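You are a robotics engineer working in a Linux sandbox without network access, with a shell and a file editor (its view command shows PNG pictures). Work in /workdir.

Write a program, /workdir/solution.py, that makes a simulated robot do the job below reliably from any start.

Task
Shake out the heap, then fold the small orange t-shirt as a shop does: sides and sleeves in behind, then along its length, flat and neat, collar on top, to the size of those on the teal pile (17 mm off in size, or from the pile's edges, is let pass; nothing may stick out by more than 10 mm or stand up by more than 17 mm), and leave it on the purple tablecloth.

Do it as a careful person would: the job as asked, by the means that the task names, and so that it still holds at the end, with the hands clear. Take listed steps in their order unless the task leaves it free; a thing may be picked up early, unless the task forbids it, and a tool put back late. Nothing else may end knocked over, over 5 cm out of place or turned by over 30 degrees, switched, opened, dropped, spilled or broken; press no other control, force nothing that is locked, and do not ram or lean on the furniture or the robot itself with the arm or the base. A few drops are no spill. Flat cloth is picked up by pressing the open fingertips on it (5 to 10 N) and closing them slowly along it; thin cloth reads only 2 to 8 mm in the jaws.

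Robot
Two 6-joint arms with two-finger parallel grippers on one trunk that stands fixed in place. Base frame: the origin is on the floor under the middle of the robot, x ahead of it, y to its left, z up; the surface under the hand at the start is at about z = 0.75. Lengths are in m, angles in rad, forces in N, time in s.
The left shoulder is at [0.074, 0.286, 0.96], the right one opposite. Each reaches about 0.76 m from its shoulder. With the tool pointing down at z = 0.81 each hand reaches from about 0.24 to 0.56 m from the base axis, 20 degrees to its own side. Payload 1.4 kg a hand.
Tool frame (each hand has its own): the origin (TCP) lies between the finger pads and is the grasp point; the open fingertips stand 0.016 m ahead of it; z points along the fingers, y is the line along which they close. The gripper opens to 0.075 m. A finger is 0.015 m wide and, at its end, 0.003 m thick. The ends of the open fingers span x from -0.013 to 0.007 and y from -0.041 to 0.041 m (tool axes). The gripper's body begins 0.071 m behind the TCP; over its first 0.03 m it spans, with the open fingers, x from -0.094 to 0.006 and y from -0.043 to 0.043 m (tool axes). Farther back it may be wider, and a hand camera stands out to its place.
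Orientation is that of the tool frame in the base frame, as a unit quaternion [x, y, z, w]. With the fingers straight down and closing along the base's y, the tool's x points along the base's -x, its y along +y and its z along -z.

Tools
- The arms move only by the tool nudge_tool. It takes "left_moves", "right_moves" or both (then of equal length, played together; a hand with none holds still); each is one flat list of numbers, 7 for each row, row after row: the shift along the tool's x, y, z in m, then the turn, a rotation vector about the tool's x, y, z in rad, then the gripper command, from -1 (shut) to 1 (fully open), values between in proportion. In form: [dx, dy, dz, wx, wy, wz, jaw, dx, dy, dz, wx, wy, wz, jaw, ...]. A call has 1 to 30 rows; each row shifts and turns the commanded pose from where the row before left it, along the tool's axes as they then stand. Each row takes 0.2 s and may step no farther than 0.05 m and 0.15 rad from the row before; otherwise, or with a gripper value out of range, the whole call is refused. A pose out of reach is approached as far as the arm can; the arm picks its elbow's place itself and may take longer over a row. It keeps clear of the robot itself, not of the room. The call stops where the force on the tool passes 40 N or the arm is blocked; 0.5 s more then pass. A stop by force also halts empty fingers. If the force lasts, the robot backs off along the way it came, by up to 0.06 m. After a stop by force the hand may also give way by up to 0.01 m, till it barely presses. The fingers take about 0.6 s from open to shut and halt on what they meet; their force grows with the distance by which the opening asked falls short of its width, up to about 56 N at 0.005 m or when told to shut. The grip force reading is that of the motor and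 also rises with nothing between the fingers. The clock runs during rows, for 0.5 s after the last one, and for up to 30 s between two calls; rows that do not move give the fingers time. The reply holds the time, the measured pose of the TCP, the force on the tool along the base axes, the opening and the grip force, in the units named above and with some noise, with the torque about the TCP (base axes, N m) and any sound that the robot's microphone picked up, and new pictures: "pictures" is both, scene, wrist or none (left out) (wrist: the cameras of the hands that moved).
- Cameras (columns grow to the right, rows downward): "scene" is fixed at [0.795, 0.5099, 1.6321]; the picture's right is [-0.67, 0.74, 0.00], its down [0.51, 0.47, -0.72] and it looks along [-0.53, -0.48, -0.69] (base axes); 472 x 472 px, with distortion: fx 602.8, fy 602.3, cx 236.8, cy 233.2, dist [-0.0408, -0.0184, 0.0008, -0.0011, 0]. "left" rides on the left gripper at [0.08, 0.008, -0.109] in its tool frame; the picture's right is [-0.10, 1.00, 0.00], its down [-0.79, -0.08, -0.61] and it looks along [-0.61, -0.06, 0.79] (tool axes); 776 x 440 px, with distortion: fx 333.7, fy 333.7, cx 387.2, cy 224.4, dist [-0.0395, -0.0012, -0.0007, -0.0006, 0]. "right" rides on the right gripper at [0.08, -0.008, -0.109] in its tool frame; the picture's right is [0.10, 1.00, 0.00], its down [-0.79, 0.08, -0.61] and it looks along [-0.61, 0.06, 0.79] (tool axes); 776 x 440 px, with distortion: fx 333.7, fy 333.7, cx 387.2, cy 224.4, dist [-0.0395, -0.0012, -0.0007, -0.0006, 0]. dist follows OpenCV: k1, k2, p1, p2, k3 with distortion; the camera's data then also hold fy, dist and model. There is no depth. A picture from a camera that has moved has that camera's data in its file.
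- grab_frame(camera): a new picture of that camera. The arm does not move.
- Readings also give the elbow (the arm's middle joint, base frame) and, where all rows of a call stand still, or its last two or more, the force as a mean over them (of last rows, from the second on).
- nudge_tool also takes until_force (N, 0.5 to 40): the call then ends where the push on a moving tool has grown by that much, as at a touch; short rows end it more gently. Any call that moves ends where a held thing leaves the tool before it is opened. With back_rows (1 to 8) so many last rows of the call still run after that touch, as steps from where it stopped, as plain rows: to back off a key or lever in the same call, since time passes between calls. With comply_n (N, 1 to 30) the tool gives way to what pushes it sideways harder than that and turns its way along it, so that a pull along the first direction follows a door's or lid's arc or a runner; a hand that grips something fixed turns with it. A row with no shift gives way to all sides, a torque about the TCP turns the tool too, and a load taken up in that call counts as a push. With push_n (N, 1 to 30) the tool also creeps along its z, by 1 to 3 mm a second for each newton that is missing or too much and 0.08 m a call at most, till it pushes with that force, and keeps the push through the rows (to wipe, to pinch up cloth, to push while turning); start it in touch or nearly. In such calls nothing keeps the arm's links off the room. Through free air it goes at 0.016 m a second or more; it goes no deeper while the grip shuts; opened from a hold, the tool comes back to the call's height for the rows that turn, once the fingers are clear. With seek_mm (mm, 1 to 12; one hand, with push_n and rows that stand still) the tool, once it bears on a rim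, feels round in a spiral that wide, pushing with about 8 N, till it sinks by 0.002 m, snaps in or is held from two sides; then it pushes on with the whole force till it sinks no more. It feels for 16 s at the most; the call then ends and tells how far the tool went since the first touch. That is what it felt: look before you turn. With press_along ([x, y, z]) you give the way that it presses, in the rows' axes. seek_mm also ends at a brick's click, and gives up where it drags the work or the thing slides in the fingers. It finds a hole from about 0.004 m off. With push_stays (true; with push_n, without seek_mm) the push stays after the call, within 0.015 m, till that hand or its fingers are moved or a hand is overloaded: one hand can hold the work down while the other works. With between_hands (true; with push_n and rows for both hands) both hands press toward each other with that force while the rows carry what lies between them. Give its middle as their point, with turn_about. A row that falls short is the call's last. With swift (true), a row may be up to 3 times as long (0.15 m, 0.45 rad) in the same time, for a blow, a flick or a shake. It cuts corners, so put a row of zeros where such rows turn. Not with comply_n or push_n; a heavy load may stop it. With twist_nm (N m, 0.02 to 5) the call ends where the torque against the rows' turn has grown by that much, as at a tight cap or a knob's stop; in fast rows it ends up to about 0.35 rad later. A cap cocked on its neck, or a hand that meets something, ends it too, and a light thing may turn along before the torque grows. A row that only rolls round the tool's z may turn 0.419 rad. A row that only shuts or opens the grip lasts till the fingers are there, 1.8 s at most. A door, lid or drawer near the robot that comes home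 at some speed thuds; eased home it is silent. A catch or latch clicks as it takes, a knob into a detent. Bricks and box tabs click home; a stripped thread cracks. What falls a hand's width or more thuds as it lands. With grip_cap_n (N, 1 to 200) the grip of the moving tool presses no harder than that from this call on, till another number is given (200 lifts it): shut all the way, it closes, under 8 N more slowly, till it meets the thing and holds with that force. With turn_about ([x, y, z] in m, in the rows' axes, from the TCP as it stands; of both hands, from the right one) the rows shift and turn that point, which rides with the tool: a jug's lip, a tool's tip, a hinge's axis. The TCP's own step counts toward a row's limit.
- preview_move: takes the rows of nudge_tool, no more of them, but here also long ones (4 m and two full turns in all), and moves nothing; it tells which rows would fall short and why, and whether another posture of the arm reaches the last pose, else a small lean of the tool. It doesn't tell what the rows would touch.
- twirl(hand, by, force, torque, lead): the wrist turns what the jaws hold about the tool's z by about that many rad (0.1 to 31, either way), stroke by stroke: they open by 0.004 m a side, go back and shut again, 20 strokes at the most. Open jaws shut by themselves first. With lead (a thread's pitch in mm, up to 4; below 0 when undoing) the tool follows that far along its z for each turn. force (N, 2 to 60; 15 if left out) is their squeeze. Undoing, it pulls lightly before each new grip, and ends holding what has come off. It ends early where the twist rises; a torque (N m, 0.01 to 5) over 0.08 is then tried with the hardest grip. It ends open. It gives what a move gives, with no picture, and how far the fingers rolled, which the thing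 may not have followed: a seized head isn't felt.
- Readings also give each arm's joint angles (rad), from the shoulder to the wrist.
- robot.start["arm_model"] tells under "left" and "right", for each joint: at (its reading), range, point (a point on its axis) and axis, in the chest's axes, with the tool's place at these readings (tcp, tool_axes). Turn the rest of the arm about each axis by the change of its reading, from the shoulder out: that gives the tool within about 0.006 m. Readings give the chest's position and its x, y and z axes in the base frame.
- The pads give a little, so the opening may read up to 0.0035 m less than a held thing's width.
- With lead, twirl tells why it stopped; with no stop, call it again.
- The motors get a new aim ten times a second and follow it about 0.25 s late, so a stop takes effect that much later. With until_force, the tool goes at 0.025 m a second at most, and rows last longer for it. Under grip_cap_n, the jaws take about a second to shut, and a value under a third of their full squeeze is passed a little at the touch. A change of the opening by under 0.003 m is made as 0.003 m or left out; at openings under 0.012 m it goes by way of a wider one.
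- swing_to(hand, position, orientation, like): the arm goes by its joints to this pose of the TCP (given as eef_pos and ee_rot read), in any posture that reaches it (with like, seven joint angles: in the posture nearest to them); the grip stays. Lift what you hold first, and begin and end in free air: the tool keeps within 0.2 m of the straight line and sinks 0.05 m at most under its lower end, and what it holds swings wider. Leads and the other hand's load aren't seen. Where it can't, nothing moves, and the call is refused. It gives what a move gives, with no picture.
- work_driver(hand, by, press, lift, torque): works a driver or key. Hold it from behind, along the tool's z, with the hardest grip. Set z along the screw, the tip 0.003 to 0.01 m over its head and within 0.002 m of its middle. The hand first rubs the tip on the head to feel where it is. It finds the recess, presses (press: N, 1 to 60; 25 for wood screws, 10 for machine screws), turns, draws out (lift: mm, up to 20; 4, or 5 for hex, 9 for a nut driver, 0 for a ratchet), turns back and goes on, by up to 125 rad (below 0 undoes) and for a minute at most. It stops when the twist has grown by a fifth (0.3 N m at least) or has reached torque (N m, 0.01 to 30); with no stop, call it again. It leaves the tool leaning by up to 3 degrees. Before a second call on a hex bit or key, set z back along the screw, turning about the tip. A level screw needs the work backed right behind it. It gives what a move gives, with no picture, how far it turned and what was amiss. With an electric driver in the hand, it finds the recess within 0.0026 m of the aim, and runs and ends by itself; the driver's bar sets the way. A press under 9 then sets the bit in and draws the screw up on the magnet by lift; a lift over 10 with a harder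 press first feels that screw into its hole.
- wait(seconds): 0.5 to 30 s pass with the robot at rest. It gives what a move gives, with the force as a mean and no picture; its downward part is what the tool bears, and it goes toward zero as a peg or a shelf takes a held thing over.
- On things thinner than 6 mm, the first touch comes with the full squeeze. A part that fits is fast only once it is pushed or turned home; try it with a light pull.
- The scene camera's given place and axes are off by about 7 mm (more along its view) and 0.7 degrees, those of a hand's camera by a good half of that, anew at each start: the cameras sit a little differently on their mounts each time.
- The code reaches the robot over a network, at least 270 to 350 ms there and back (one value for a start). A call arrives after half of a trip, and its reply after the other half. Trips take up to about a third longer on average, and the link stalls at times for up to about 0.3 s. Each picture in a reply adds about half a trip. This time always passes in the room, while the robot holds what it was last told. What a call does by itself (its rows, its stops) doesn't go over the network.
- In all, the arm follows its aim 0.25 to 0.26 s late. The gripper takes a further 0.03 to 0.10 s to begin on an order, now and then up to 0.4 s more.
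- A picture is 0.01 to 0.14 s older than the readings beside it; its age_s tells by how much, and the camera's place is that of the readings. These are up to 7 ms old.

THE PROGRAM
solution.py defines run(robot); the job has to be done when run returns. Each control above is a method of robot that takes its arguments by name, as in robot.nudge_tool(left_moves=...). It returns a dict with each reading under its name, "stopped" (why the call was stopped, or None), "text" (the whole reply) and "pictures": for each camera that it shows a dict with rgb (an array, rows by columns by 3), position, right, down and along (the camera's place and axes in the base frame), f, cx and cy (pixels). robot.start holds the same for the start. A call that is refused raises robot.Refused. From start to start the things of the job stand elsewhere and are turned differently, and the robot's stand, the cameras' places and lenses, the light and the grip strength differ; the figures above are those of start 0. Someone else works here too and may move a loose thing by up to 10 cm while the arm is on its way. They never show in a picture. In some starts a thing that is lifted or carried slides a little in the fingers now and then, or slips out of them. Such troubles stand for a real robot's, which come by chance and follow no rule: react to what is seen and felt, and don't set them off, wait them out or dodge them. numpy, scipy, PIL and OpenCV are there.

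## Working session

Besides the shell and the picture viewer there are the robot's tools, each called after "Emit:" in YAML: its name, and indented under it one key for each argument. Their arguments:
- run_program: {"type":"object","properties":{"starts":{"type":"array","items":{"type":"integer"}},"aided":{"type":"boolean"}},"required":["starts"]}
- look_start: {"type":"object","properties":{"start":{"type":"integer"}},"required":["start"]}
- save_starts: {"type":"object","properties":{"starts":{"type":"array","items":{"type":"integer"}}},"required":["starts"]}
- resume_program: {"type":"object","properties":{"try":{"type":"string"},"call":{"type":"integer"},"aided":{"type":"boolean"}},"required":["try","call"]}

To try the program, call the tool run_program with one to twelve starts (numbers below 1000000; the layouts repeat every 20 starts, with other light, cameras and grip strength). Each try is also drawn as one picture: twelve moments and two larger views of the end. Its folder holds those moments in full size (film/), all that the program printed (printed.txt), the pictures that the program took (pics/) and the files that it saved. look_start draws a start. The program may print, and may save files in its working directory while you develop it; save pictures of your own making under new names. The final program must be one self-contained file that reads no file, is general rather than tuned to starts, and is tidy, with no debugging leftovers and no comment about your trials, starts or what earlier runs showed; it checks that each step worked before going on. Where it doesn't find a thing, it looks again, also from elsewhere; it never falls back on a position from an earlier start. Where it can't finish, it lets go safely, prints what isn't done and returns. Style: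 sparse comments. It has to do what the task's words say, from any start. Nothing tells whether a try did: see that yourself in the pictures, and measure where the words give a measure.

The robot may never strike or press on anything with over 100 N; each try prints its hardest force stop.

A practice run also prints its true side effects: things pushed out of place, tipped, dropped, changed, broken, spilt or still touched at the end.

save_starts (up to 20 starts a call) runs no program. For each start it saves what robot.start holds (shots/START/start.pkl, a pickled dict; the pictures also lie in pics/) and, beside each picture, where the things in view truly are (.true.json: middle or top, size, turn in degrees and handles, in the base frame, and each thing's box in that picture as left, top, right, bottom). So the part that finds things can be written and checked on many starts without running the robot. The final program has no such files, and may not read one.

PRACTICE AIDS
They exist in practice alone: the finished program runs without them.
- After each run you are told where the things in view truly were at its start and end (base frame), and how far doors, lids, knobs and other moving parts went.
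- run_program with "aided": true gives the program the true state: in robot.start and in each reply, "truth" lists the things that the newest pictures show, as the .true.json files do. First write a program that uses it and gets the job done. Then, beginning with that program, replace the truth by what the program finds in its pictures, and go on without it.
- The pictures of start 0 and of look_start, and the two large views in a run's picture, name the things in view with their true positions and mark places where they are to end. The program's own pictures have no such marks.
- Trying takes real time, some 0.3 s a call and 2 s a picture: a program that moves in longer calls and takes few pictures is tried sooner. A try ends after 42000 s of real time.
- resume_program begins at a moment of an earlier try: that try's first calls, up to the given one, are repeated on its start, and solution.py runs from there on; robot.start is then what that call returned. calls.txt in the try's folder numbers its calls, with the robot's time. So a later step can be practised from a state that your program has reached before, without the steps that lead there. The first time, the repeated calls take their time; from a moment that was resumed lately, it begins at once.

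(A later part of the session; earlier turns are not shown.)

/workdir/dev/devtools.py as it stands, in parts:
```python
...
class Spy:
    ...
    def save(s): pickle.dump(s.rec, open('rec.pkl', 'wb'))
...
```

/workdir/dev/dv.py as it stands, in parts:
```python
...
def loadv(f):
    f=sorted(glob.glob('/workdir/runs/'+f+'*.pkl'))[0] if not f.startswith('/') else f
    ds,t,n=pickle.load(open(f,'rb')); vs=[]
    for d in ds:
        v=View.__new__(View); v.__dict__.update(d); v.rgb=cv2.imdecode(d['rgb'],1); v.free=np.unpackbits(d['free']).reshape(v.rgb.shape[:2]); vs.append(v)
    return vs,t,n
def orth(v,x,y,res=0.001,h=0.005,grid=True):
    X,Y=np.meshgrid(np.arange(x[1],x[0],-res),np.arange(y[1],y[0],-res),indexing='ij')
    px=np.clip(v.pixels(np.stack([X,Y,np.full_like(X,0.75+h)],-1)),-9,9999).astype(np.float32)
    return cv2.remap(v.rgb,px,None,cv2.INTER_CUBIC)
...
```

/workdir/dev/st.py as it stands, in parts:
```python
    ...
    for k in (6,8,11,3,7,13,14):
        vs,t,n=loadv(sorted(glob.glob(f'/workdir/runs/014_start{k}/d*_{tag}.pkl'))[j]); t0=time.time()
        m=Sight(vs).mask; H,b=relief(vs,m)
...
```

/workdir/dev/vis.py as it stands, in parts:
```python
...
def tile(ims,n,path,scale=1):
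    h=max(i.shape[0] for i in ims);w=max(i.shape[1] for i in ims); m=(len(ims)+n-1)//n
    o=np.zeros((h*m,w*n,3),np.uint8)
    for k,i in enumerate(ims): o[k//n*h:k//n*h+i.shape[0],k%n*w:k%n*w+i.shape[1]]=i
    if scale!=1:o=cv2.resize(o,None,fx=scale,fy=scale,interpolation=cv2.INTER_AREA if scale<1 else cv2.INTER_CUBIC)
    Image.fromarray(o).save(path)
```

```bash
cd /workdir/dev; cat m_kin.py m_rig.py m_map.py m_shape.py
```

```text
import itertools

import cv2
import numpy as np
from scipy import ndimage, sparse
from scipy.optimize import least_squares, minimize
from scipy.spatial import cKDTree
from scipy.spatial.transform import Rotation

HANDS = ("left", "right")
SIDE = {"left": 1, "right": -1}
OTHER = {"left": "right", "right": "left"}
DOWN = np.diag([-1.0, 1.0, -1.0])
UP = np.array([0.0, 0.0, 1.0])
TIP = 0.016
OPT = {}  # DEV


def unit(v):
    return np.asarray(v, float) / max(np.linalg.norm(v), 1e-9)


def turn(vector):
    return cv2.Rodrigues(np.asarray(vector, float))[0]


def turn_of(matrix):
    return Rotation.from_matrix(matrix).as_rotvec()


def across(v):
    return np.array([-v[1], v[0]])


def heading(v):
    return np.arctan2(v[1], v[0])


def wrap(angle):
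    return (angle + np.pi) % (2 * np.pi) - np.pi


def at(xy, z):
    return np.array([xy[0], xy[1], z], float)


class Arm:
    """Geometry of one arm. Postures are (yaw, shoulder, elbow, pitch, swivel, roll)."""

    def __init__(self, model, chest):
        used = [i for i, axis in enumerate(model["axis"]) if any(axis)]
        self.used = used
        self.axes = np.array([unit(model["axis"][i]) for i in used])
        self.points = np.array(model["point"])[used] + chest
        self.tcp = np.array(model["tcp"]) + chest
        self.tool = Rotation.from_matrix(np.array(model["tool_axes"]).T).as_matrix()
        self.zero = np.array(model["at"])[used]
        self.limits = np.array(model["range"])[used]
        square = np.array([0, 0, np.pi / 2, 0, np.pi / 2, 0])
        self.tcp, self.tool, self.points, self.axes = self.chain(square)
        self.zero = square
        self.signs = np.sign(self.axes.sum(axis=1))
        wrist = np.array([self.points[4, 0], *self.points[5, 1:]])
        self.wrist_to_tcp = self.tool.T @ (self.tcp - wrist)
        self.links = [complex(*(b - a)[[0, 2]]) for a, b in zip(self.points[:4], [*self.points[1:4], wrist])]
        self.base = self.points[0, :2]

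    def chain(self, q):
        rot, shift, points, axes = np.eye(3), np.zeros(3), [], []
        for axis, point, angle in zip(self.axes, self.points, q - self.zero):
            points.append(rot @ point + shift)
            axes.append(rot @ axis)
            rot = rot @ turn(axis * angle)
            shift = points[-1] - rot @ point
        return rot @ self.tcp + shift, rot @ self.tool, np.array(points), np.array(axes)

    def solve(self, p, rot):
        """The posture for a pose, and how far the elbow then is from straight."""
        wrist = p - rot @ self.wrist_to_tcp
        yaw = heading(wrist[:2] - self.base)
        m = turn(-yaw * UP) @ rot @ self.tool.T
        pitch = np.arctan2(-m[2, 0], m[0, 0])
        hip, upper, fore, hand = self.links
        goal = complex(np.linalg.norm(wrist[:2] - self.base), wrist[2] - self.points[0, 2])
        goal -= hip + hand * np.exp(-1j * pitch)
        cos_bend = (abs(goal) ** 2 - abs(upper) ** 2 - abs(fore) ** 2) / (2 * abs(upper * fore))
        bend = np.arccos(np.clip(cos_bend, -1, 1))
        elbow = bend - np.angle(upper / fore)
        shoulder = np.angle((upper + fore * np.exp(-1j * elbow)) / goal)
        swivel, roll = np.arcsin(np.clip(m[1, 0], -1, 1)), np.arctan2(-m[1, 2], m[1, 1])
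        return self.zero + self.signs * [yaw, shoulder, elbow, wrap(pitch - shoulder - elbow), swivel, roll], bend

    def reaches(self, p, rot, margin=0.06):
        q, bend = self.solve(p, rot)
        return bend > 0.2 + 3 * margin and np.all((q > self.limits[:, 0] + margin) & (q < self.limits[:, 1] - margin))


HAND_BALLS = np.array([[x, side * y, z, radius] for side in (1, -1) for x, y, z, radius in (
    [-0.005, 0.018, 0, 0.012], [-0.025, 0.018, -0.04, 0.022], [-0.005, 0.025, -0.087, 0.02], [-0.078, 0.022, -0.083, 0.021],
    [-0.044, 0.006, -0.12, 0.036], [-0.046, 0.003, -0.183, 0.05], [0.078, 0.008, -0.119, 0.016])])
BODY_BOXES = np.array([[[-1, -0.43, 0.75], [0.172, 0.43, 0.885]], [[-1, -0.35, 0.75], [0.12, 0.35, 1.02]]])


class Setback(Exception):
    """A step did not work; the hands have to let go and look again."""


def grip_frame(yaw, lean=0.0):
    """Fingers down, the hand's camera facing along yaw, the fingertips leaning that way."""
    return turn(yaw * UP) @ turn([0, -lean, 0]) @ DOWN


def yaw_of(rot):
    return heading(-across(rot[:2, 1]))


def jaw_for(width):
    return float(np.clip(2 * width / 0.075 - 1, -1, 1))


def body_gap(p, rot):
    """The hand's distance from the trunk, or that of its body and camera from things on the table."""
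    centres = (p + HAND_BALLS[:, :3] @ rot.T)[:, None]
    gaps = np.linalg.norm(centres - np.clip(centres, BODY_BOXES[:, 0], BODY_BOXES[:, 1]), axis=2) - HAND_BALLS[:, 3:]
    heights = centres[:, 0, 2] - HAND_BALLS[:, 3] - TABLE
    return min(gaps.min(), heights[HAND_BALLS[:, 2] < -0.05].min() - 0.02)


def gap_between(a, b):
    a, b = a[..., None, :], b[..., None, :, :]
    return np.min(np.linalg.norm(a[..., :3] - b[..., :3], axis=-1) - a[..., 3] - b[..., 3])


def between(a, b, share):
    return a[0] + (b[0] - a[0]) * share, a[1] @ turn(turn_of(a[1].T @ b[1]) * share)


def distance(a, b):
    return np.linalg.norm(a[0] - b[0]), np.arccos(np.clip((np.sum(a[1] * b[1]) - 1) / 2, -1, 1))


class Rig:
    """Moves both arms through true poses in the base frame."""

    def __init__(self, robot):
        self.robot = robot
        self.state = robot.start
        self.arms = {h: Arm(self.state["arm_model"][h], self.state["chest position"]) for h in HANDS}
        self.flex = {h: Flex(self.arms[h]) for h in HANDS}
        self.jaw = {h: jaw_for(self.width(h)) if self.width(h) > 0.012 else -1.0 for h in HANDS}
        self.aim, self.sent = {}, {}
        self.take_readings(HANDS)

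    def reading(self, hand):
        return np.array(self.state[hand + "_eef_pos"]), Rotation.from_quat(self.state[hand + "_ee_rot"]).as_matrix()

    def joints(self, hand):
        return np.array(self.state[hand + "_joint angles"])[self.arms[hand].used]

    def width(self, hand):
        return self.state[hand + "_width"]

    def pose(self, hand):
        (p, rot), (error, shift) = self.reading(hand), self.flex[hand].motion(self.joints(hand))
        return error @ p + shift, error @ rot

    def take_readings(self, hands):
        for hand in hands:
            self.aim[hand], self.sent[hand] = self.pose(hand), self.reading(hand)

    def view(self, hand):
        picture = self.state["pictures"].get(hand) or self.robot.grab_frame(camera=hand)["pictures"][hand]
        return View(picture, hand, self.joints(hand), self.width(hand), self.flex[hand])

    def row(self, hand, p, rot, jaw, longest):
        still = p is self.aim[hand][0] and rot is self.aim[hand][1]
        self.aim[hand], self.jaw[hand] = (p, rot), jaw
        if still:
            return [0.0] * 6 + [jaw]
        flex, q = self.flex[hand], self.arms[hand].solve(p, rot)[0]
        error, shift = flex.motion(q - flex.joint_terms(q) @ flex.values[:-6])
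        old, new = self.sent[hand], (error.T @ (p - shift), error.T @ rot)
        length, angle = distance(old, new)
        self.sent[hand] = new = between(old, new, min(1, longest / max(length, angle / 3, 1e-9)))
        return [float(x) for x in np.round([*old[1].T @ (new[0] - old[0]), *turn_of(old[1].T @ new[1]), jaw], 6)]

    def play(self, paths, **options):
        """Runs rows of (position, rotation, jaw)."""
        count = max(map(len, paths.values()))
        longest = 0.149 if options.get("swift") else 0.0498
        for first in range(0, count, 30):
            moves = {h + "_moves": [x for i in range(first, min(count, first + 30))
                                    for x in self.row(h, *path[min(i, len(path) - 1)], longest)]
                     for h, path in paths.items()}
            self.state = self.robot.nudge_tool(**moves, **options)
            length, angle = np.max([distance(self.reading(h), self.sent[h]) for h in paths], axis=0)
            trouble = self.state["stopped"] or ("short by" in self.state["text"] and "a pose was out of reach")
            if not trouble and "push_n" not in options and (length > 0.035 or angle > 0.15):
                trouble = "a hand did not follow"
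            if trouble or "push_n" in options:
                self.take_readings(paths)
            if trouble:
                raise Setback(trouble)

    def settle(self, goals, tolerance=0.0015):
        """Creeps on until the soft joints have really brought the hands to these points."""
        for _ in range(2):
            misses = {h: p - self.pose(h)[0] for h, p in goals.items()}
            misses = {h: np.clip(m, -0.008, 0.008) for h, m in misses.items() if np.linalg.norm(m * [0.4, 0.4, 1]) > tolerance}
            if not misses:
                break
            self.play({h: [(self.aim[h][0] + miss, self.aim[h][1], self.jaw[h])] for h, miss in misses.items()})

    def can(self, hand, p, rot, margin=0.06):
        return self.arms[hand].reaches(p, rot, margin) and body_gap(p, rot) > 0.008 + 0.1 * margin

    def balls(self, hand, p, rot):
        """Centres and radii of balls that enclose the arm and the hand."""
        joints = self.arms[hand].chain(self.arms[hand].solve(p, rot)[0])[2]
        links = np.r_[np.linspace(joints[1], joints[2], 6), np.linspace(joints[2], joints[3], 6), joints[4:5]]
        return np.r_[np.c_[links, [0.042] * 6 + [0.038] * 6 + [0.047]], np.c_[p + HAND_BALLS[:, :3] @ rot.T, HAND_BALLS[:, 3]]]

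    def reachable(self, hand, p, rot):
        """The given rotation, changed just enough for the arm to reach p."""
        outward = heading(p[:2] - self.arms[hand].base)
        axis = turn(outward * UP) @ [0, -1, 0]
        for share in np.linspace(0, 1, 11):
            base = between((p, rot), (p, grip_frame(outward)), share)[1]
            for lean in np.radians(sorted(range(-40, 130, 2), key=abs)):
                if self.can(hand, p, turn(axis * lean) @ base):
                    return turn(axis * lean) @ base
        raise Setback(f"the {hand} hand cannot reach {np.round(p, 2)}")

    def blend(self, hand, a, b, shares):
        """Poses along a straight line, the wrist turning the way round that its limits allow."""
        base = self.arms[hand].base
        outward = np.array([heading(p[:2] - base) for p, _ in (a, b)])
        angles = Rotation.from_matrix([turn(-o * UP) @ rot @ DOWN for o, (_, rot) in zip(outward, (a, b))]).as_euler("YXZ")
        angles[:, 2] += outward
        for share in shares:
            p = a[0] + (b[0] - a[0]) * share
            out = heading(p[:2] - base) * UP
            yield p, turn(out) @ Rotation.from_euler("YXZ", [1 - share, share] @ angles - out).as_matrix() @ DOWN

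    def follow(self, tracks, step, jaws=None, **options):
        """Thins out finely sampled poses to rows of at most the given step and runs them."""
        limit = np.array([step, 0.42 if options.get("swift") else 0.14])
        paths = {h: [self.aim[h]] for h in tracks}

        def stride(i):
            return np.max([distance(track[i], paths[h][-1]) / limit for h, track in tracks.items()])

        count = len(next(iter(tracks.values())))
        for i in range(count):
            if i == count - 1 or stride(i + 1) > 1:
                parts = max(1, int(np.ceil(stride(i))))
                for hand, track in tracks.items():
                    paths[hand] += [between(paths[hand][-1], track[i], (k + 1) / parts) for k in range(parts)]
        jaws = {**self.jaw, **(jaws or {})}
        self.play({h: [(*pose, jaws[h]) for pose in path[1:]] for h, path in paths.items()}, **options)

    def move(self, ways, step=0.048, jaws=None, **options):
        """Straight lines through each hand's waypoints (position, wished rotation), in step with each other."""
        ways = {h: [self.aim[h]] + [(p, self.reachable(h, p, rot)) for p, rot in way] for h, way in ways.items()}
        tracks = {h: [] for h in ways}
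        for k in range(1, len(next(iter(ways.values())))):
            span = max(np.dot(distance(way[k - 1], way[k]), [1, 0.3]) for way in ways.values())
            for hand, way in ways.items():
                for p, rot in self.blend(hand, way[k - 1], way[k], np.linspace(0, 1, 2 + int(8 * span / step))[1:]):
                    tracks[hand].append((p, rot if self.can(hand, p, rot, 0.02) else self.reachable(hand, p, rot)))
        self.follow(tracks, step, jaws, **options)

    def swing(self, postures, jaws=None):
        """Goes by the joints, never lower than the way's lower end; one arm goes first where they would meet."""
        tracks = {h: [self.aim[h]] * 120 for h in HANDS}
        for hand, goal in postures.items():
            arm = self.arms[hand]
            track = [arm.chain(q)[:2] for q in np.linspace(arm.solve(*self.aim[hand])[0], goal, 120)]
            floor = min(track[0][0][2], track[-1][0][2])
            tracks[hand] = [(at(p, max(p[2], floor)), rot) for p, rot in track]
        best, widest = tracks, -np.inf
        for lead in (0, 50, -50, 120, -120)[:4 * len(postures) - 3]:
            timed = {h: t[:1] * max(0, -SIDE[h] * lead) + t + t[-1:] * max(0, SIDE[h] * lead) for h, t in tracks.items()}
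            gap = min(gap_between(*(self.balls(h, *t[i]) for h, t in timed.items())) for i in range(10, 115 + abs(lead), 5))
            if gap > widest + 0.003:
                best, widest = timed, gap
            if widest > 0.03:
                break
        self.follow({h: best[h][1:] for h in postures}, 0.048, jaws)


CELL = 0.002
ORIGIN = np.array([0.1, -0.68])
GRID = ORIGIN + CELL * np.moveaxis(np.indices((400, 540)), 0, -1)


def cell_of(xy):
    return (np.asarray(xy)[..., :2] - ORIGIN) / CELL


def lookup(field, xy):
    return ndimage.map_coordinates(field, np.moveaxis(np.atleast_2d(cell_of(xy)), -1, 0), float, order=1, mode="nearest")


def top_down(view, image, height):
    return view.sample(image, np.dstack([GRID, np.full(GRID.shape[:2], TABLE + height)]))


def disc(radius):
    size = 2 * int(round(radius / CELL)) + 1
    return cv2.getStructuringElement(cv2.MORPH_ELLIPSE, (size, size))


def middle(mask):
    moments = cv2.moments(mask.astype(np.uint8), True)
    return ORIGIN + CELL * np.array([moments["m01"], moments["m10"]]) / moments["m00"]


def outline(mask):
    contours = cv2.findContours(mask.astype(np.uint8), cv2.RETR_EXTERNAL, cv2.CHAIN_APPROX_NONE)[0]
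    return ORIGIN + CELL * max(contours, key=len)[:, 0, ::-1]


def is_orange(rgb):
    r, g, b = np.moveaxis(cv2.GaussianBlur(rgb.astype(np.float32), (0, 0), 0.6) + 3, -1, 0)
    core = (r > 1.75 * b) & (g > 1.05 * b) & (r > 1.2 * g)
    return (r > 1.3 * b) & (cv2.dilate(core.astype(np.uint8), np.ones((5, 5))) > 0)


def is_teal(rgb):
    r, g, b = np.moveaxis(cv2.GaussianBlur(rgb.astype(np.float32), (0, 0), 0.6) + 3, -1, 0)
    return (g > 1.2 * r) & (b > 1.1 * r) & (g > 0.78 * b) & (b > 0.7 * g)


def survey(views, height=0.006):
    """The cells that some view shows as orange, and those that some view shows as bare tablecloth."""
    seen, bare = np.zeros((2, *GRID.shape[:2]), bool)
    for view in views:
        orange = is_orange(view.rgb)
        purple = (cv2.dilate(is_purple(view.rgb).astype(np.uint8), np.ones((7, 7))) > 0) & ~orange
        seen |= top_down(view, orange * view.free, height) > 0.5
        bare |= top_down(view, purple * view.free, height) > 0.5
    return seen, bare


def footprint(seen, bare):
    labels, count = ndimage.label(cv2.morphologyEx((seen & ~bare).astype(np.uint8), cv2.MORPH_OPEN, disc(0.002)))
    table = np.zeros(bare.shape, np.uint8)
    if bare.any():
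        cv2.fillConvexPoly(table, cv2.convexHull(np.argwhere(bare)[:, ::-1]), 1)
    sizes = np.bincount(labels[cv2.erode(table, disc(0.02)) > 0], minlength=count + 2)[1:]
    if sizes.max() * CELL ** 2 < 0.001:
        raise Setback("the shirt is not in view")
    return ndimage.binary_fill_holes(labels == 1 + sizes.argmax())


class Corner:
    """A tip of the outline, the way it points, and the share of cloth around it."""

    def __init__(self, tip, outward, fullness=0.5, bite=0.017, skew=0.0):
        self.tip, self.outward, self.fullness = tip, outward, fullness
        self.grip, self.yaw = tip - bite * outward, heading(outward) + skew


def corners(mask):
    edge = outline(mask)
    fullness = sum(lookup(cv2.filter2D(mask.astype(np.float32), -1, disc(r) / disc(r).sum()), edge) for r in (0.016, 0.036)) / 2
    cloth, found = GRID[mask], []
    for i in np.argsort(fullness):
        if fullness[i] < 0.46 and all(np.linalg.norm(edge[i] - c.tip) > 0.035 for c in found):
            near = cloth[np.linalg.norm(cloth - edge[i], axis=1) < 0.036]
            found.append(Corner(edge[i], unit(edge[i] - near.mean(axis=0)), fullness[i]))
    return found


class Sight:
    """What a set of views shows: the shirt's footprint, its tips, and the room beside other things."""

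    def __init__(self, views):
        self.views = views
        seen, bare = survey(views)
        self.mask = footprint(seen, bare)
        self.tips, self.middle, self.border = corners(self.mask), middle(self.mask), outline(self.mask)
        others = ~(seen | bare | self.mask) & (GRID[..., 0] > 0.3)
        self.room = CELL * ndimage.distance_transform_edt(1 - cv2.morphologyEx(others.astype(np.uint8), cv2.MORPH_OPEN, disc(0.012)))
        self.printed = np.sum((cv2.erode(self.mask.astype(np.uint8), disc(0.02)) > 0) & ~seen) * CELL ** 2 > 0.0006


def local_shift(mask, view, point):
    """How far the cloth around a point lies from where the mask has it, and how well it then agrees."""
    seen, bare = survey([view])
    i, j = np.round(cell_of(point)).astype(int) + 50
    patch = np.pad(seen.astype(np.float32) - bare, 50)[i - 22:i + 23, j - 22:j + 23] * disc(0.044)
    around = np.pad(2 * mask.astype(np.float32) - 1, 50)[i - 32:i + 33, j - 32:j + 33]
    shifts = CELL * (10 - np.moveaxis(np.indices((21, 21)), 0, -1))
    scores = cv2.matchTemplate(around, patch, cv2.TM_CCORR) / max(np.abs(patch).sum(), 400) - np.linalg.norm(shifts, axis=2)
    return shifts.reshape(-1, 2)[scores.argmax()], scores.max() * (np.sum(patch > 0) > 100)


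# Half of a child's t-shirt, from the hem to the collar, measured from the middle of the neck.
HALF = np.array([[0.155, -0.42], [0.159, -0.181], [0.195, -0.19], [0.25, -0.105], [0.2, -0.069], [0.135, -0.038],
                 [0.061, -0.003], [0.052, 0.008], [0.028, -0.004]])
HEM, CUFF, SLEEVE = HALF[0], HALF[2:4].mean(axis=0), HALF[3]


def dense(polygon, step=0.006):
    return np.concatenate([np.linspace(a, b, 1 + int(np.linalg.norm(b - a) / step), endpoint=False)
                           for a, b in zip(polygon, np.roll(polygon, -1, axis=0))])


PATTERN = dense(np.r_[HALF, HALF[::-1] * [-1, 1]])


def on_hem(offset):
    return np.array([offset, HEM[1]])


def on_shoulder(offset):
    return np.array([offset, np.interp(abs(offset), *HALF[6:2:-1].T)])


def filled(polygons):
    canvas = np.zeros(GRID.shape[:2], np.uint8)
    for polygon in polygons:
        cv2.fillPoly(canvas, [np.round(16 * cell_of(polygon)[:, ::-1]).astype(np.int32)], 1, shift=4)
    return canvas.view(bool)


class Lie:
    """The pattern as it lies on the table: (x, y, angle), and (angle, offset) of one crease if it is doubled over."""

    def __init__(self, shape, values, mask=None):
        self.shape, self.values = shape, np.array(values, float)
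        self.axes = turn(values[2] * UP)[:2, :2].T
        self.creased = len(values) > 3
        self.normal, self.offset = (turn(values[3] * UP)[:2, 0], values[4]) if self.creased else (np.zeros(2), 1)
        if mask is not None:
            own = self.silhouette()
            self.match = np.count_nonzero(own & mask) / np.count_nonzero(own | mask)

    def beyond(self, points):
        return (points @ self.normal - self.offset)[..., None]

    def place(self, points):
        points = np.asarray(points, float)
        return self.values[:2] + (points - 2 * np.maximum(self.beyond(points), 0) * self.normal) @ self.axes

    def silhouette(self):
        limits = (np.maximum, np.minimum)[:1 + self.creased]
        return filled([self.place(self.shape - limit(self.beyond(self.shape), 0) * self.normal) for limit in limits])

    def refined(self, mask):
        steps = np.diag([0.015, 0.015, 0.08, 0.08, 0.015][:len(self.values)])
        best = minimize(lambda v: -Lie(self.shape, v, mask).match, self.values, method="Nelder-Mead",
                        options={"initial_simplex": [self.values, *(self.values + steps)], "xatol": 5e-4, "fatol": 5e-4})
        return Lie(self.shape, best.x, mask)

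    def doubled(self, point, slack):
        facing = point - 2 * self.beyond(point) * self.normal
        inside = cv2.pointPolygonTest(self.shape.astype(np.float32), tuple(facing), True)
        return np.linalg.norm(facing - point) > slack and inside > -0.025

    def way(self, point, direction):
        return unit(self.place(point) - self.place(point - 0.005 * np.asarray(direction)))

    def free_edge(self, point, outward, border):
        """The spot of the outline that is this point of the pattern's edge, if no other layer lies there."""
        outward, offsets = self.way(point, outward), border - self.place(point)
        near = offsets[(np.abs(offsets @ across(outward)) < CELL) & (np.abs(offsets @ outward) < 0.035)]
        if self.doubled(point, 0.02) or not len(near):
            return None
        return Corner(self.place(point) + np.max(near @ outward) * outward, outward)

    def free_corner(self, point, tips):
        """The tip of the outline that is this corner of the pattern, if no other layer lies there."""
        if self.doubled(point, 0.09):
            return None
        near = [c for c in tips if np.linalg.norm(c.tip - self.place(point)) < 0.055]
        return min(near, key=lambda c: np.linalg.norm(c.tip - self.place(point)) + 0.15 * c.fullness, default=None)


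def fit_lie(mask, shape=PATTERN, crease=(), angles=np.radians(range(0, 360, 15))):
    centre = middle(Lie(shape, [0.5, 0.1, 0, *crease]).silhouette()) - [0.5, 0.1]
    tries = [Lie(shape, [*(middle(mask) - turn(a * UP)[:2, :2] @ centre), a, *crease], mask) for a in angles]
    return max((lie.refined(mask) for lie in sorted(tries, key=lambda lie: -lie.match)[:2]), key=lambda lie: lie.match)


def recognise(mask):
    lies = [fit_lie(mask)]
    for a, b in ((SLEEVE, SLEEVE), (HEM, SLEEVE), (SLEEVE, HEM)):
        normal = unit(across(a - b * [-1, 1]))
        lies.append(fit_lie(mask, crease=(heading(normal), normal @ a)))
    lies += [fit_lie(mask, crease=(angle, 0.11)) for angle in (0, np.pi)]
    return max(lies, key=lambda lie: lie.match - 0.04 * lie.creased)


def edge_between(border, a, b, band=0.025):
    """The two points moved sideways onto the straight line that fits the outline between them."""
    along, length = unit(b - a), np.linalg.norm(b - a)
    t, off = ((border - a) @ np.array([along, across(along)]).T).T
    near = (t > 0.01) & (t < length - 0.01) & (np.abs(off) < band)
    if near.sum() < 0.3 * length / CELL:
        raise Setback("an edge of the shirt is not where it should be")
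    share, off = t[near] / length, off[near]
    ends = least_squares(lambda e: e[0] + (e[1] - e[0]) * share - off, [np.median(off)] * 2, loss="soft_l1", f_scale=0.001).x
    return np.array([a, b]) + np.outer(ends, across(along))
```

```bash
cd /workdir/dev; cat m_cam.py; cat dv.py t1.py fake.py tl.py sm.sh ed.py; cat /workdir/shots/0/pics/000_scene.true.json
```

```text
TABLE = 0.75
SHUT_FINGERS = np.array([[170, 440], [190, 350], [258, 335], [272, 285], [362, 172], [410, 172], [502, 285],
                         [516, 335], [600, 365], [620, 440]])
OPEN_FINGERS = np.array([[170, 440], [110, 350], [160, 260], [620, 260], [680, 345], [620, 440]])


class Flex:
    """How far an arm and its camera truly are from the readings: joint offsets, sag, play and the camera's mount."""

    SPREAD = np.array([0.01] * 3 + [0.04] * 3 + [0.002, 0.003, 0.01, 0.01] + [0.003] * 4 + [0.005] * 3 + [0.003] * 3)

    def __init__(self, arm):
        self.arm = arm
        self.values = np.zeros(len(self.SPREAD))

    def joint_terms(self, q):
        _, rot, points, axes = self.arm.chain(q)
        centres = np.array([points[1:3].mean(0), points[2:4].mean(0), points[4], points[5], points[5] + 0.05 * rot[:, 2]])
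        weights = np.outer([12, 9, 4.5, 4, 6], -UP)
        torque = np.array([np.cross(centres[j - 1:] - points[j], weights[j - 1:]).sum(0) @ axes[j] for j in range(1, 5)])
        loaded = np.eye(6)[:, 1:5]
        return np.c_[np.eye(6), loaded * torque, loaded * np.tanh(torque / 0.1)]

    def motion(self, q):
        """Rotation and shift that take what is read at posture q to where it truly is."""
        p0, rot0 = self.arm.chain(q)[:2]
        p1, rot1 = self.arm.chain(q + self.joint_terms(q) @ self.values[:-6])[:2]
        return rot1 @ rot0.T, p1 - rot1 @ rot0.T @ p0

    def camera(self, q, position, axes):
        tool = self.arm.chain(q)[1]
        rot, shift = self.motion(q)
        return rot @ (position + tool @ self.values[-3:]) + shift, rot @ turn(tool @ self.values[-6:-3]) @ axes

    def camera_slopes(self, q, position):
        _, tool, points, axes = self.arm.chain(q)
        return np.c_[np.c_[axes, np.cross(axes, position - points)].T @ self.joint_terms(q), np.kron(np.eye(2), tool)]


class View:
    """A hand camera's picture with the camera's corrected place."""

    def __init__(self, picture, hand, q, width, flex):
        self.rgb, self.hand, self.q, self.flex = np.asarray(picture["rgb"], np.uint8), hand, q, flex
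        self.matrix = np.array([[picture["f"], 0, picture["cx"]], [0, picture.get("fy", picture["f"]), picture["cy"]], [0, 0, 1]])
        self.dist = np.array(picture.get("dist", np.zeros(5)), float)
        axes = np.array([picture["right"], picture["down"], picture["along"]]).T
        self.read = np.array(picture["position"]), Rotation.from_matrix(axes).as_matrix()
        fingers = SHUT_FINGERS if width < 0.012 else OPEN_FINGERS
        self.free = cv2.fillPoly(np.ones(self.rgb.shape[:2], np.uint8), [fingers], 0)
        self.place(np.zeros(6))

    def place(self, extra):
        position, axes = self.flex.camera(self.q, *self.read)
        self.position, self.axes = position + extra[3:], turn(extra[:3]) @ axes

    def rays(self, pixels):
        flat = cv2.undistortPoints(np.reshape(pixels, (-1, 1, 2)).astype(float), self.matrix, self.dist)[:, 0]
        rays = np.c_[flat, np.ones(len(flat))]
        return rays / np.linalg.norm(rays, axis=1, keepdims=True)

    def pixels(self, points):
        local = (points - self.position) @ self.axes
        x, y = (local[..., i] / np.maximum(local[..., 2], 1e-3) for i in (0, 1))
        r = np.minimum(x * x + y * y, 3.5)
        k1, k2, p1, p2, k3 = self.dist
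        gain = 1 + r * (k1 + r * (k2 + r * k3)) + np.clip(2 * (p1 * y + p2 * x), -0.1, 0.1)
        return np.stack([(x * gain + p2 * r) * self.matrix[0, 0] + self.matrix[0, 2],
                         (y * gain + p1 * r) * self.matrix[1, 1] + self.matrix[1, 2]], axis=-1)

    def sample(self, image, points):
        pixels = np.clip(self.pixels(points), -9, 9999).astype(np.float32)
        return cv2.remap(image.astype(np.float32), pixels, None, cv2.INTER_LINEAR)


def is_purple(rgb):
    r, g, b = np.moveaxis(cv2.GaussianBlur(rgb.astype(np.float32), (0, 0), 1.5) + 2, -1, 0)
    return (b > 1.25 * g) & (r > 0.8 * g) & (r * b > 1.6 * g * g) & (r < 2.2 * g) & (b > 30)


def features(view):
    grey = np.log(view.rgb.mean(axis=2, dtype=np.float32) + 8)
    detail = cv2.GaussianBlur(grey, (0, 0), 0.8) - cv2.GaussianBlur(grey, (0, 0), 10)
    detail /= np.sqrt(cv2.GaussianBlur(detail ** 2, (0, 0), 10)) + 0.004
    sift = cv2.SIFT_create(2000, contrastThreshold=0.02, enable_precise_upscale=True)
    keys, codes = sift.detectAndCompute(np.clip(128 + 45 * detail, 0, 255).astype(np.uint8), view.free)
    pixels = np.array([k.pt for k in keys])
    room = ndimage.distance_transform_edt(is_purple(view.rgb))[tuple(pixels.astype(int).T[::-1])]
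    on_table = room > np.array([4 + 1.5 * k.size for k in keys])
    return view.rays(pixels), np.sqrt(codes / codes.sum(axis=1, keepdims=True)), on_table


def match_views(views):
    """Pairs of rays that show the same spot: view numbers, rays, and whether the spot is on the tablecloth."""
    found = [features(view) for view in views]
    rng, rows = np.random.default_rng(0), []
    for i, j in zip(*np.triu_indices(len(views), 1)):
        (rays_i, codes_i, table_i), (rays_j, codes_j, table_j) = found[i], found[j]
        likeness = codes_i @ codes_j.T
        own, other = np.arange(len(likeness)), likeness.argmax(axis=1)
        best = likeness[own, other]
        mutual = best >= likeness.max(axis=0)[other]
        likeness[own, other] = 0
        own = own[mutual & (1 - best < 0.65 * (1 - likeness.max(axis=1)))]
        if len(own) < 12:
            continue
        a, b = rays_i[own], rays_j[other[own]]
        agree = cv2.findEssentialMat(a[:, :2] / a[:, 2:], b[:, :2] / b[:, 2:], np.eye(3), cv2.RANSAC, 0.999, 0.006)[1]
        if agree is None or agree.sum() < 10:
            continue
        own = rng.permutation(own[agree[:, 0] > 0])
        flat = table_i[own] & table_j[other[own]]
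        rows += [(i, j, *rays_i[k], *rays_j[other[k]], kind) for kind in (0, 1) for k in own[flat == kind][:40]]
    rows = np.reshape(rows, (-1, 9))
    return rows[:, :2].astype(int), rows[:, 2:8].reshape(-1, 2, 3), rows[:, 8] > 0


def ray_misses(rays, origins, on_table):
    """In pixels: how far two rays pass each other, and how far from the table top they meet."""
    a, b, base = rays[:, 0], rays[:, 1], origins[:, 1] - origins[:, 0]
    apart = np.sum(np.cross(a, b) * base, 1) / np.sqrt(np.sum(np.cross(base, a) ** 2 + np.cross(base, b) ** 2, 1) + 1e-5)
    towards = a * ((TABLE - origins[:, 0, 2]) / np.minimum(a[:, 2], -0.1))[:, None] - base
    along = np.cross(np.cross(base, b), b)
    off = np.sum(towards * along, 1) / np.linalg.norm(towards, axis=1) / (np.linalg.norm(along, axis=1) + 0.003)
    return 330 * np.r_[apart, 0.7 * off[on_table]]


def calibrate(views, flex):
    """Fits both arms' Flex so that all views agree; returns the number of spots that then match."""
    pairs, rays, on_table = match_views(views)
    rows = np.r_[pairs, pairs[on_table]]
    size = len(Flex.SPREAD)
    spread = np.r_[Flex.SPREAD, Flex.SPREAD, np.tile([0.0015] * 3 + [0.0005] * 3, len(views))]
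    slopes = np.c_[np.zeros((6 * len(views), 2 * size)), np.eye(6 * len(views))]
    for i, view in enumerate(views):
        first = size * HANDS.index(view.hand)
        slopes[6 * i:6 * i + 6, first:first + size] = view.flex.camera_slopes(view.q, view.position)
    values = np.zeros(len(spread))
    for scale in (30, 15, 8, 4, 2, 1.5, 1, 1, 0.7, 0.7, 0.7, 0.7, 0.7):
        flex["left"].values, flex["right"].values = values[:2 * size].reshape(2, size).copy()
        for view, extra in zip(views, values[2 * size:].reshape(-1, 6)):
            view.place(extra)
        world = np.einsum("nkij,nkj->nki", np.array([v.axes for v in views])[pairs], rays)
        origins = np.array([v.position for v in views])[pairs]
        misses = ray_misses(world, origins, on_table)
        jacobian = np.zeros((len(misses), 6 * len(views)))
        for k, nudge in enumerate(1e-6 * np.eye(6).reshape(6, 2, 3)):
            column = 6 * rows[:, k // 3] + k % 3
            for offset, moved in ((0, (world + np.cross(nudge, world), origins)), (3, (world, origins + nudge))):
                jacobian[np.arange(len(rows)), column + offset] = 1e6 * (ray_misses(*moved, on_table) - misses)
        jacobian = jacobian @ slopes * spread
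        weighted = jacobian.T / (1 + (misses / scale) ** 2)
        values -= spread * np.linalg.solve(weighted @ jacobian + np.eye(len(spread)), weighted @ misses + values / spread)
    return int(np.sum(np.abs(misses) < 1.5))
import pickle,glob,cv2,numpy as np
import lib
from lib import *
from vis import tile
lib.note=print; lib.draw=lambda *a,**k:None
np.set_printoptions(precision=3,suppress=True,linewidth=180)
def loadv(f):
    f=sorted(glob.glob('/workdir/runs/'+f+'*.pkl'))[0] if not f.startswith('/') else f
    ds,t,n=pickle.load(open(f,'rb')); vs=[]
    for d in ds:
        v=View.__new__(View); v.__dict__.update(d); v.rgb=cv2.imdecode(d['rgb'],1); v.free=np.unpackbits(d['free']).reshape(v.rgb.shape[:2]); vs.append(v)
    return vs,t,n
def orth(v,x,y,res=0.001,h=0.005,grid=True):
    X,Y=np.meshgrid(np.arange(x[1],x[0],-res),np.arange(y[1],y[0],-res),indexing='ij')
    px=np.clip(v.pixels(np.stack([X,Y,np.full_like(X,0.75+h)],-1)),-9,9999).astype(np.float32)
    return cv2.remap(v.rgb,px,None,cv2.INTER_CUBIC)
A='/workdir/pics/a.png'
from fake import *
from lib import *
import time,sys,os
np.set_printoptions(suppress=True,precision=3)
src=open(os.environ.get('E','e8.py')).read(); draw=lambda *a,**k:None; note=lib.note=print; lib.snap=save_cal=draw
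class S: shirt=dict(lies_open=0,neck=[0,0,1],top_z=0,corners=0)
SPY=lib.SPY=[S]; exec(src); options(int(sys.argv[1])); OPT.update(eval('dict(%s)'%sys.argv[2])); options=draw
lib.calibrate=lambda *a:0; lib.local_shift=lambda *a:(np.zeros(2),1)
tri=lambda *p:filled([np.array(p)])
clip=lambda a,b:np.c_[np.clip(PATTERN[:,0],a,b),PATTERN[:,1]]
L=Lie(PATTERN,[0.322,-0.235,np.pi-0.03,0,0.093]).silhouette()
M=[tri([0.33,0.24],[0.3,0.08],[0.44,0.1]),tri([0.3,-0.2],[0.4,-0.2],[0.38,0.12]),Lie(PATTERN,[0.14,-0.215,np.pi/2+0.08,np.pi/2,-0.115]).silhouette(),np.load('diag.npy'),L,L,
 Lie(clip(-0.093,0.093),[0.322,-0.235,np.pi-0.03]).silhouette()]+[tri([0.23,-0.015],[0.42,-0.02],[0.425,0.2],[0.235,0.205])]*9
lib.survey=lambda *a:np.zeros((2,400,540),bool)
class Sight:
    def __init__(s,views):
        s.views=views; s.mask=M.pop(0); s.tips,s.middle,s.border=corners(s.mask),middle(s.mask),outline(s.mask); s.room=np.ones(s.mask.shape); s.printed=False
lib.Sight=Sight
Folder.stretch=lambda s:0.47
body(Fake(verbose=len(sys.argv)>3),0)
print(time.process_time())
# kinematic stand-in for the robot, to catch refused rows and unreachable poses offline
import pickle,numpy as np
from scipy.spatial.transform import Rotation as Rot
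import lib
lib.note=lambda *a:None; lib.draw=lambda *a,**k:None
class Fake:
    Refused=ValueError
    def __init__(s,n=0,verbose=True):
        s.start=pickle.load(open(f'/workdir/shots/{n}/start.pkl','rb')); s.s=dict(s.start); s.v=verbose
        s.arms={h:lib.Arm(s.start['arm_model'][h],s.start['chest position']) for h in lib.HANDS}
    def grab_frame(s,camera): return s.start
    def nudge_tool(s,**k):
        d=dict(s.s); P={h:(np.array(d[h+'_eef_pos']),Rot.from_quat(d[h+'_ee_rot']).as_matrix()) for h in lib.HANDS}
        rows={h:np.reshape(k[h+'_moves'],(-1,7)) for h in lib.HANDS if h+'_moves' in k}; n=len(list(rows.values())[0]); m=3 if k.get('swift') else 1; warn=set(); gap=1; cam=1
        for i in range(n):
            for h,r in rows.items():
                r=r[i]; assert np.linalg.norm(r[:3])<=0.05*m and np.linalg.norm(r[3:6])<=0.15*m and abs(r[6])<=1
                p,R=P[h]; P[h]=p,R=p+R@r[:3],R@lib.turn(r[3:6]); d[h+'_width']=max(0.002,(r[6]+1)*0.0375)
                if not s.arms[h].reaches(p,R,0): warn.add(h+' REACH')
                if lib.body_gap(p,R)<0.01: warn.add(h+' MOUNT')
                cam=min(cam,(p+R@[0.08,0,-0.109])[2]-0.75)
            gap=min(gap,lib.gap_between(*(lib.Rig.balls(s,h,*P[h]) for h in P)))
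        for h in rows:
            p,R=P[h]; d[h+'_eef_pos']=p; d[h+'_ee_rot']=Rot.from_matrix(R).as_quat(); d[h+'_joint angles']=np.insert(s.arms[h].solve(p,R)[0],2,0)
        d['time']+=n*0.2+0.9; s.s=d
        if s.v or warn or gap<0.02 or cam<0.04: print(n,*[f"{h[0]}{P[h][0].round(2)} z{P[h][1][:,2].round(1)} x{P[h][1][:,0].round(1)}" for h in rows],'gap %.2f cam %.2f'%(gap,cam),*warn)
        return d
#!/usr/bin/env python3
import sys,glob,numpy as np
from PIL import Image
from vis import tile
n=int(sys.argv[1]); sc=float(sys.argv[2])
fs=[f for a in sys.argv[3:] for f in sorted(glob.glob('/workdir/runs/'+a))]
ims=[np.array(Image.open(f).convert('RGB')) for f in fs]
ims=[i[55:,40:500] if i.shape[:2]==(400,540) else i for i in ims]
tile(ims,n,'/workdir/pics/a.png',sc); print(len(fs))
#!/bin/bash
cd /workdir/runs; for d in $(ls -d $1_start* | sort -V); do echo -n "== ${d#*start}: "; grep -E "^(${2:-SETBACK|span|look|again|END|[A-Za-z.]*Error|[a-z_.]*Setback})" $d/log.txt | sed -E 's/np.float64//g; s/ \[[^]]*\]$//; s/creased True/C/; s/creased False/F/; s/ print False//; s/print True/P/' | cut -c1-${3:-90} | tr '\n' ';'; echo; done
def sub(f,a,b):
    s=open(f).read(); assert s.count(a)==1,(f,a,s.count(a)); open(f,'w').write(s.replace(a,b))
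def span(f,a,b,new):
    s=open(f).read(); i=s.index(a); j=s.index(b,i+1) if b else len(s); open(f,'w').write(s[:i]+new+s[j:])
{"time_s": 0.0, "things": [{"name": "purple tablecloth", "top": [0.48, -0.14, 0.75], "size": [0.91, 0.55], "yaw": -90.0}, {"name": "small orange t-shirt", "centre": [0.365, 0.132, 0.784], "corners": [[0.468, 0.112, 0.762], [0.327, 0.242, 0.758], [0.272, 0.195, 0.779], [0.343, 0.043, 0.757]], "top_z": 0.868, "own_corners": [[0.435, 0.139, 0.752], [0.377, 0.129, 0.751], [0.331, 0.229, 0.751], [0.417, 0.056, 0.751]], "lies_open": 0.2, "neck": [0.277, 0.154, 0.752], "box": [168, 307, 301, 413]}]}
```

```bash
cd /workdir/dev; cat > v1.py <<'E'
from dv import *
import sys
run,tag,j=sys.argv[1],sys.argv[2],int(sys.argv[3]); ims=[]
for d in sorted(glob.glob(f'/workdir/runs/{run}_start*'),key=lambda s:int(s.split('start')[1])):
    fs=sorted(glob.glob(d+f'/d*_{tag}.pkl'))
    if not fs: continue
    vs,t,n=loadv(fs[j])
    for v in [vs[int(a)] for a in sys.argv[4].split(',')]:
        im=orth(v,(0.18,0.48),(-0.07,0.27),0.001,0.015).copy(); cv2.putText(im,d.split('_')[-1]+(' %.3f'%t['top_z'] if t else ''),(5,15),0,0.5,(255,255,255)); ims.append(im)
tile(ims,int(sys.argv[5]),A,1)
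E
python3 v1.py 014 patted 0 0,3 4; cat vis.py | head -40
```

```text
import numpy as np, cv2, json, pickle
from PIL import Image
def load(path):
    c=json.load(open(path.replace('.png','.json'))); c={k:(np.array(v) if isinstance(v,list) else v) for k,v in c.items()}
    c['rgb']=np.array(Image.open(path).convert('RGB')); return c
def project(c,P):
    q=(np.asarray(P)-c['position'])@np.array([c['right'],c['down'],c['along']]).T
    z=np.maximum(q[...,2],1e-3); x=q[...,0]/z;y=q[...,1]/z; r=np.minimum(x*x+y*y,3.5)
    k1,k2,p1,p2,k3=c['dist']; g=1+k1*r+k2*r*r
    return np.stack([c['f']*(x*g+2*p1*x*y+p2*(r+2*x*x))+c['cx'],c['fy']*(y*g+p1*(r+2*y*y)+2*p2*x*y)+c['cy']],-1)
def ortho(c,z=0.75,res=0.0015,x=(0.1,1.0),y=(-0.8,0.45)):
    X,Y=np.meshgrid(np.arange(x[1],x[0],-res),np.arange(y[1],y[0],-res),indexing='ij')
    uv=project(c,np.stack([X,Y,np.full_like(X,z)],-1)).astype(np.float32)
    im=cv2.remap(c['rgb'],uv[...,0],uv[...,1],cv2.INTER_CUBIC)
    for gx in np.arange(np.ceil(x[0]*10)/10,x[1],0.1):
        for gy in np.arange(np.ceil(y[0]*10)/10,y[1],0.1):
            p=(int((y[1]-gy)/res),int((x[1]-gx)/res)); cv2.circle(im,p,1,(255,255,255),-1)
            if abs(gy)<1e-3 or abs(gx-0.2)<1e-3: cv2.putText(im,f'{gx if abs(gy)<1e-3 else gy:.1f}',p,0,0.35,(255,255,0))
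    return im
def tile(ims,n,path,scale=1):
    h=max(i.shape[0] for i in ims);w=max(i.shape[1] for i in ims); m=(len(ims)+n-1)//n
    o=np.zeros((h*m,w*n,3),np.uint8)
    for k,i in enumerate(ims): o[k//n*h:k//n*h+i.shape[0],k%n*w:k%n*w+i.shape[1]]=i
    if scale!=1:o=cv2.resize(o,None,fx=scale,fy=scale,interpolation=cv2.INTER_AREA if scale<1 else cv2.INTER_CUBIC)
    Image.fromarray(o).save(path)
```

View /workdir/pics/a.png

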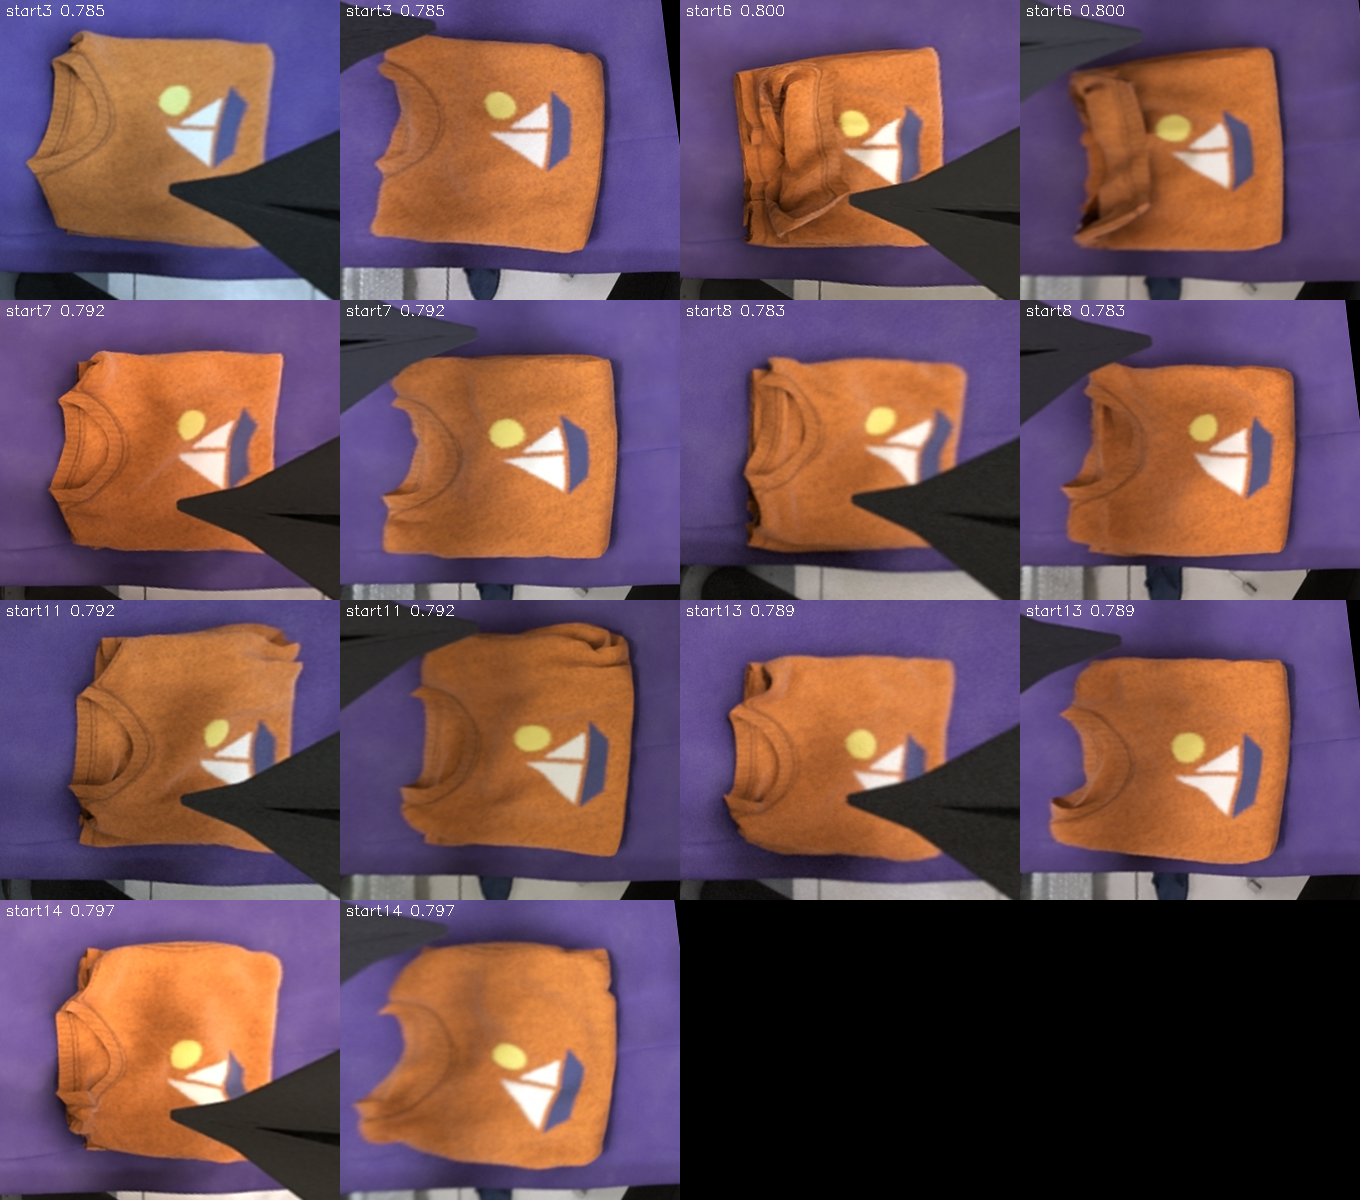

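```bash
cd /workdir/dev; cat > v2.py <<'E'
from st import *
import sys
run,tag,j=sys.argv[1],sys.argv[2],int(sys.argv[3]); ims=[]
for d in sorted(glob.glob(f'/workdir/runs/{run}_start*'),key=lambda s:int(s.split('start')[1])):
    fs=sorted(glob.glob(d+f'/d*_{tag}.pkl'))
    if not fs: continue
    vs,t,n=loadv(fs[j])
    for v in [vs[int(a)] for a in sys.argv[4].split(',')]:
        im=orth(v,(0.18,float(sys.argv[6])),(-0.3,0.27),0.0014,0.008).copy(); cv2.putText(im,d.split('_')[-1]+(' %.3f'%t['top_z'] if t else ''),(5,15),0,0.5,(255,255,255)); ims.append(im)
tile(ims,int(sys.argv[5]),A,1)
E
python3 v2.py 014 look -1 1 4 0.62; cp /workdir/pics/a.png /workdir/pics/b.png; python3 v2.py 014 fold -1 1 4 0.5; python3 -c "
from PIL import Image; import numpy as np
a=np.array(Image.open('/workdir/pics/a.png'));b=np.array(Image.open('/workdir/pics/b.png')); Image.fromarray(np.r_[b,a]).save('/workdir/pics/a.png')"
```

```text
(no output)
```

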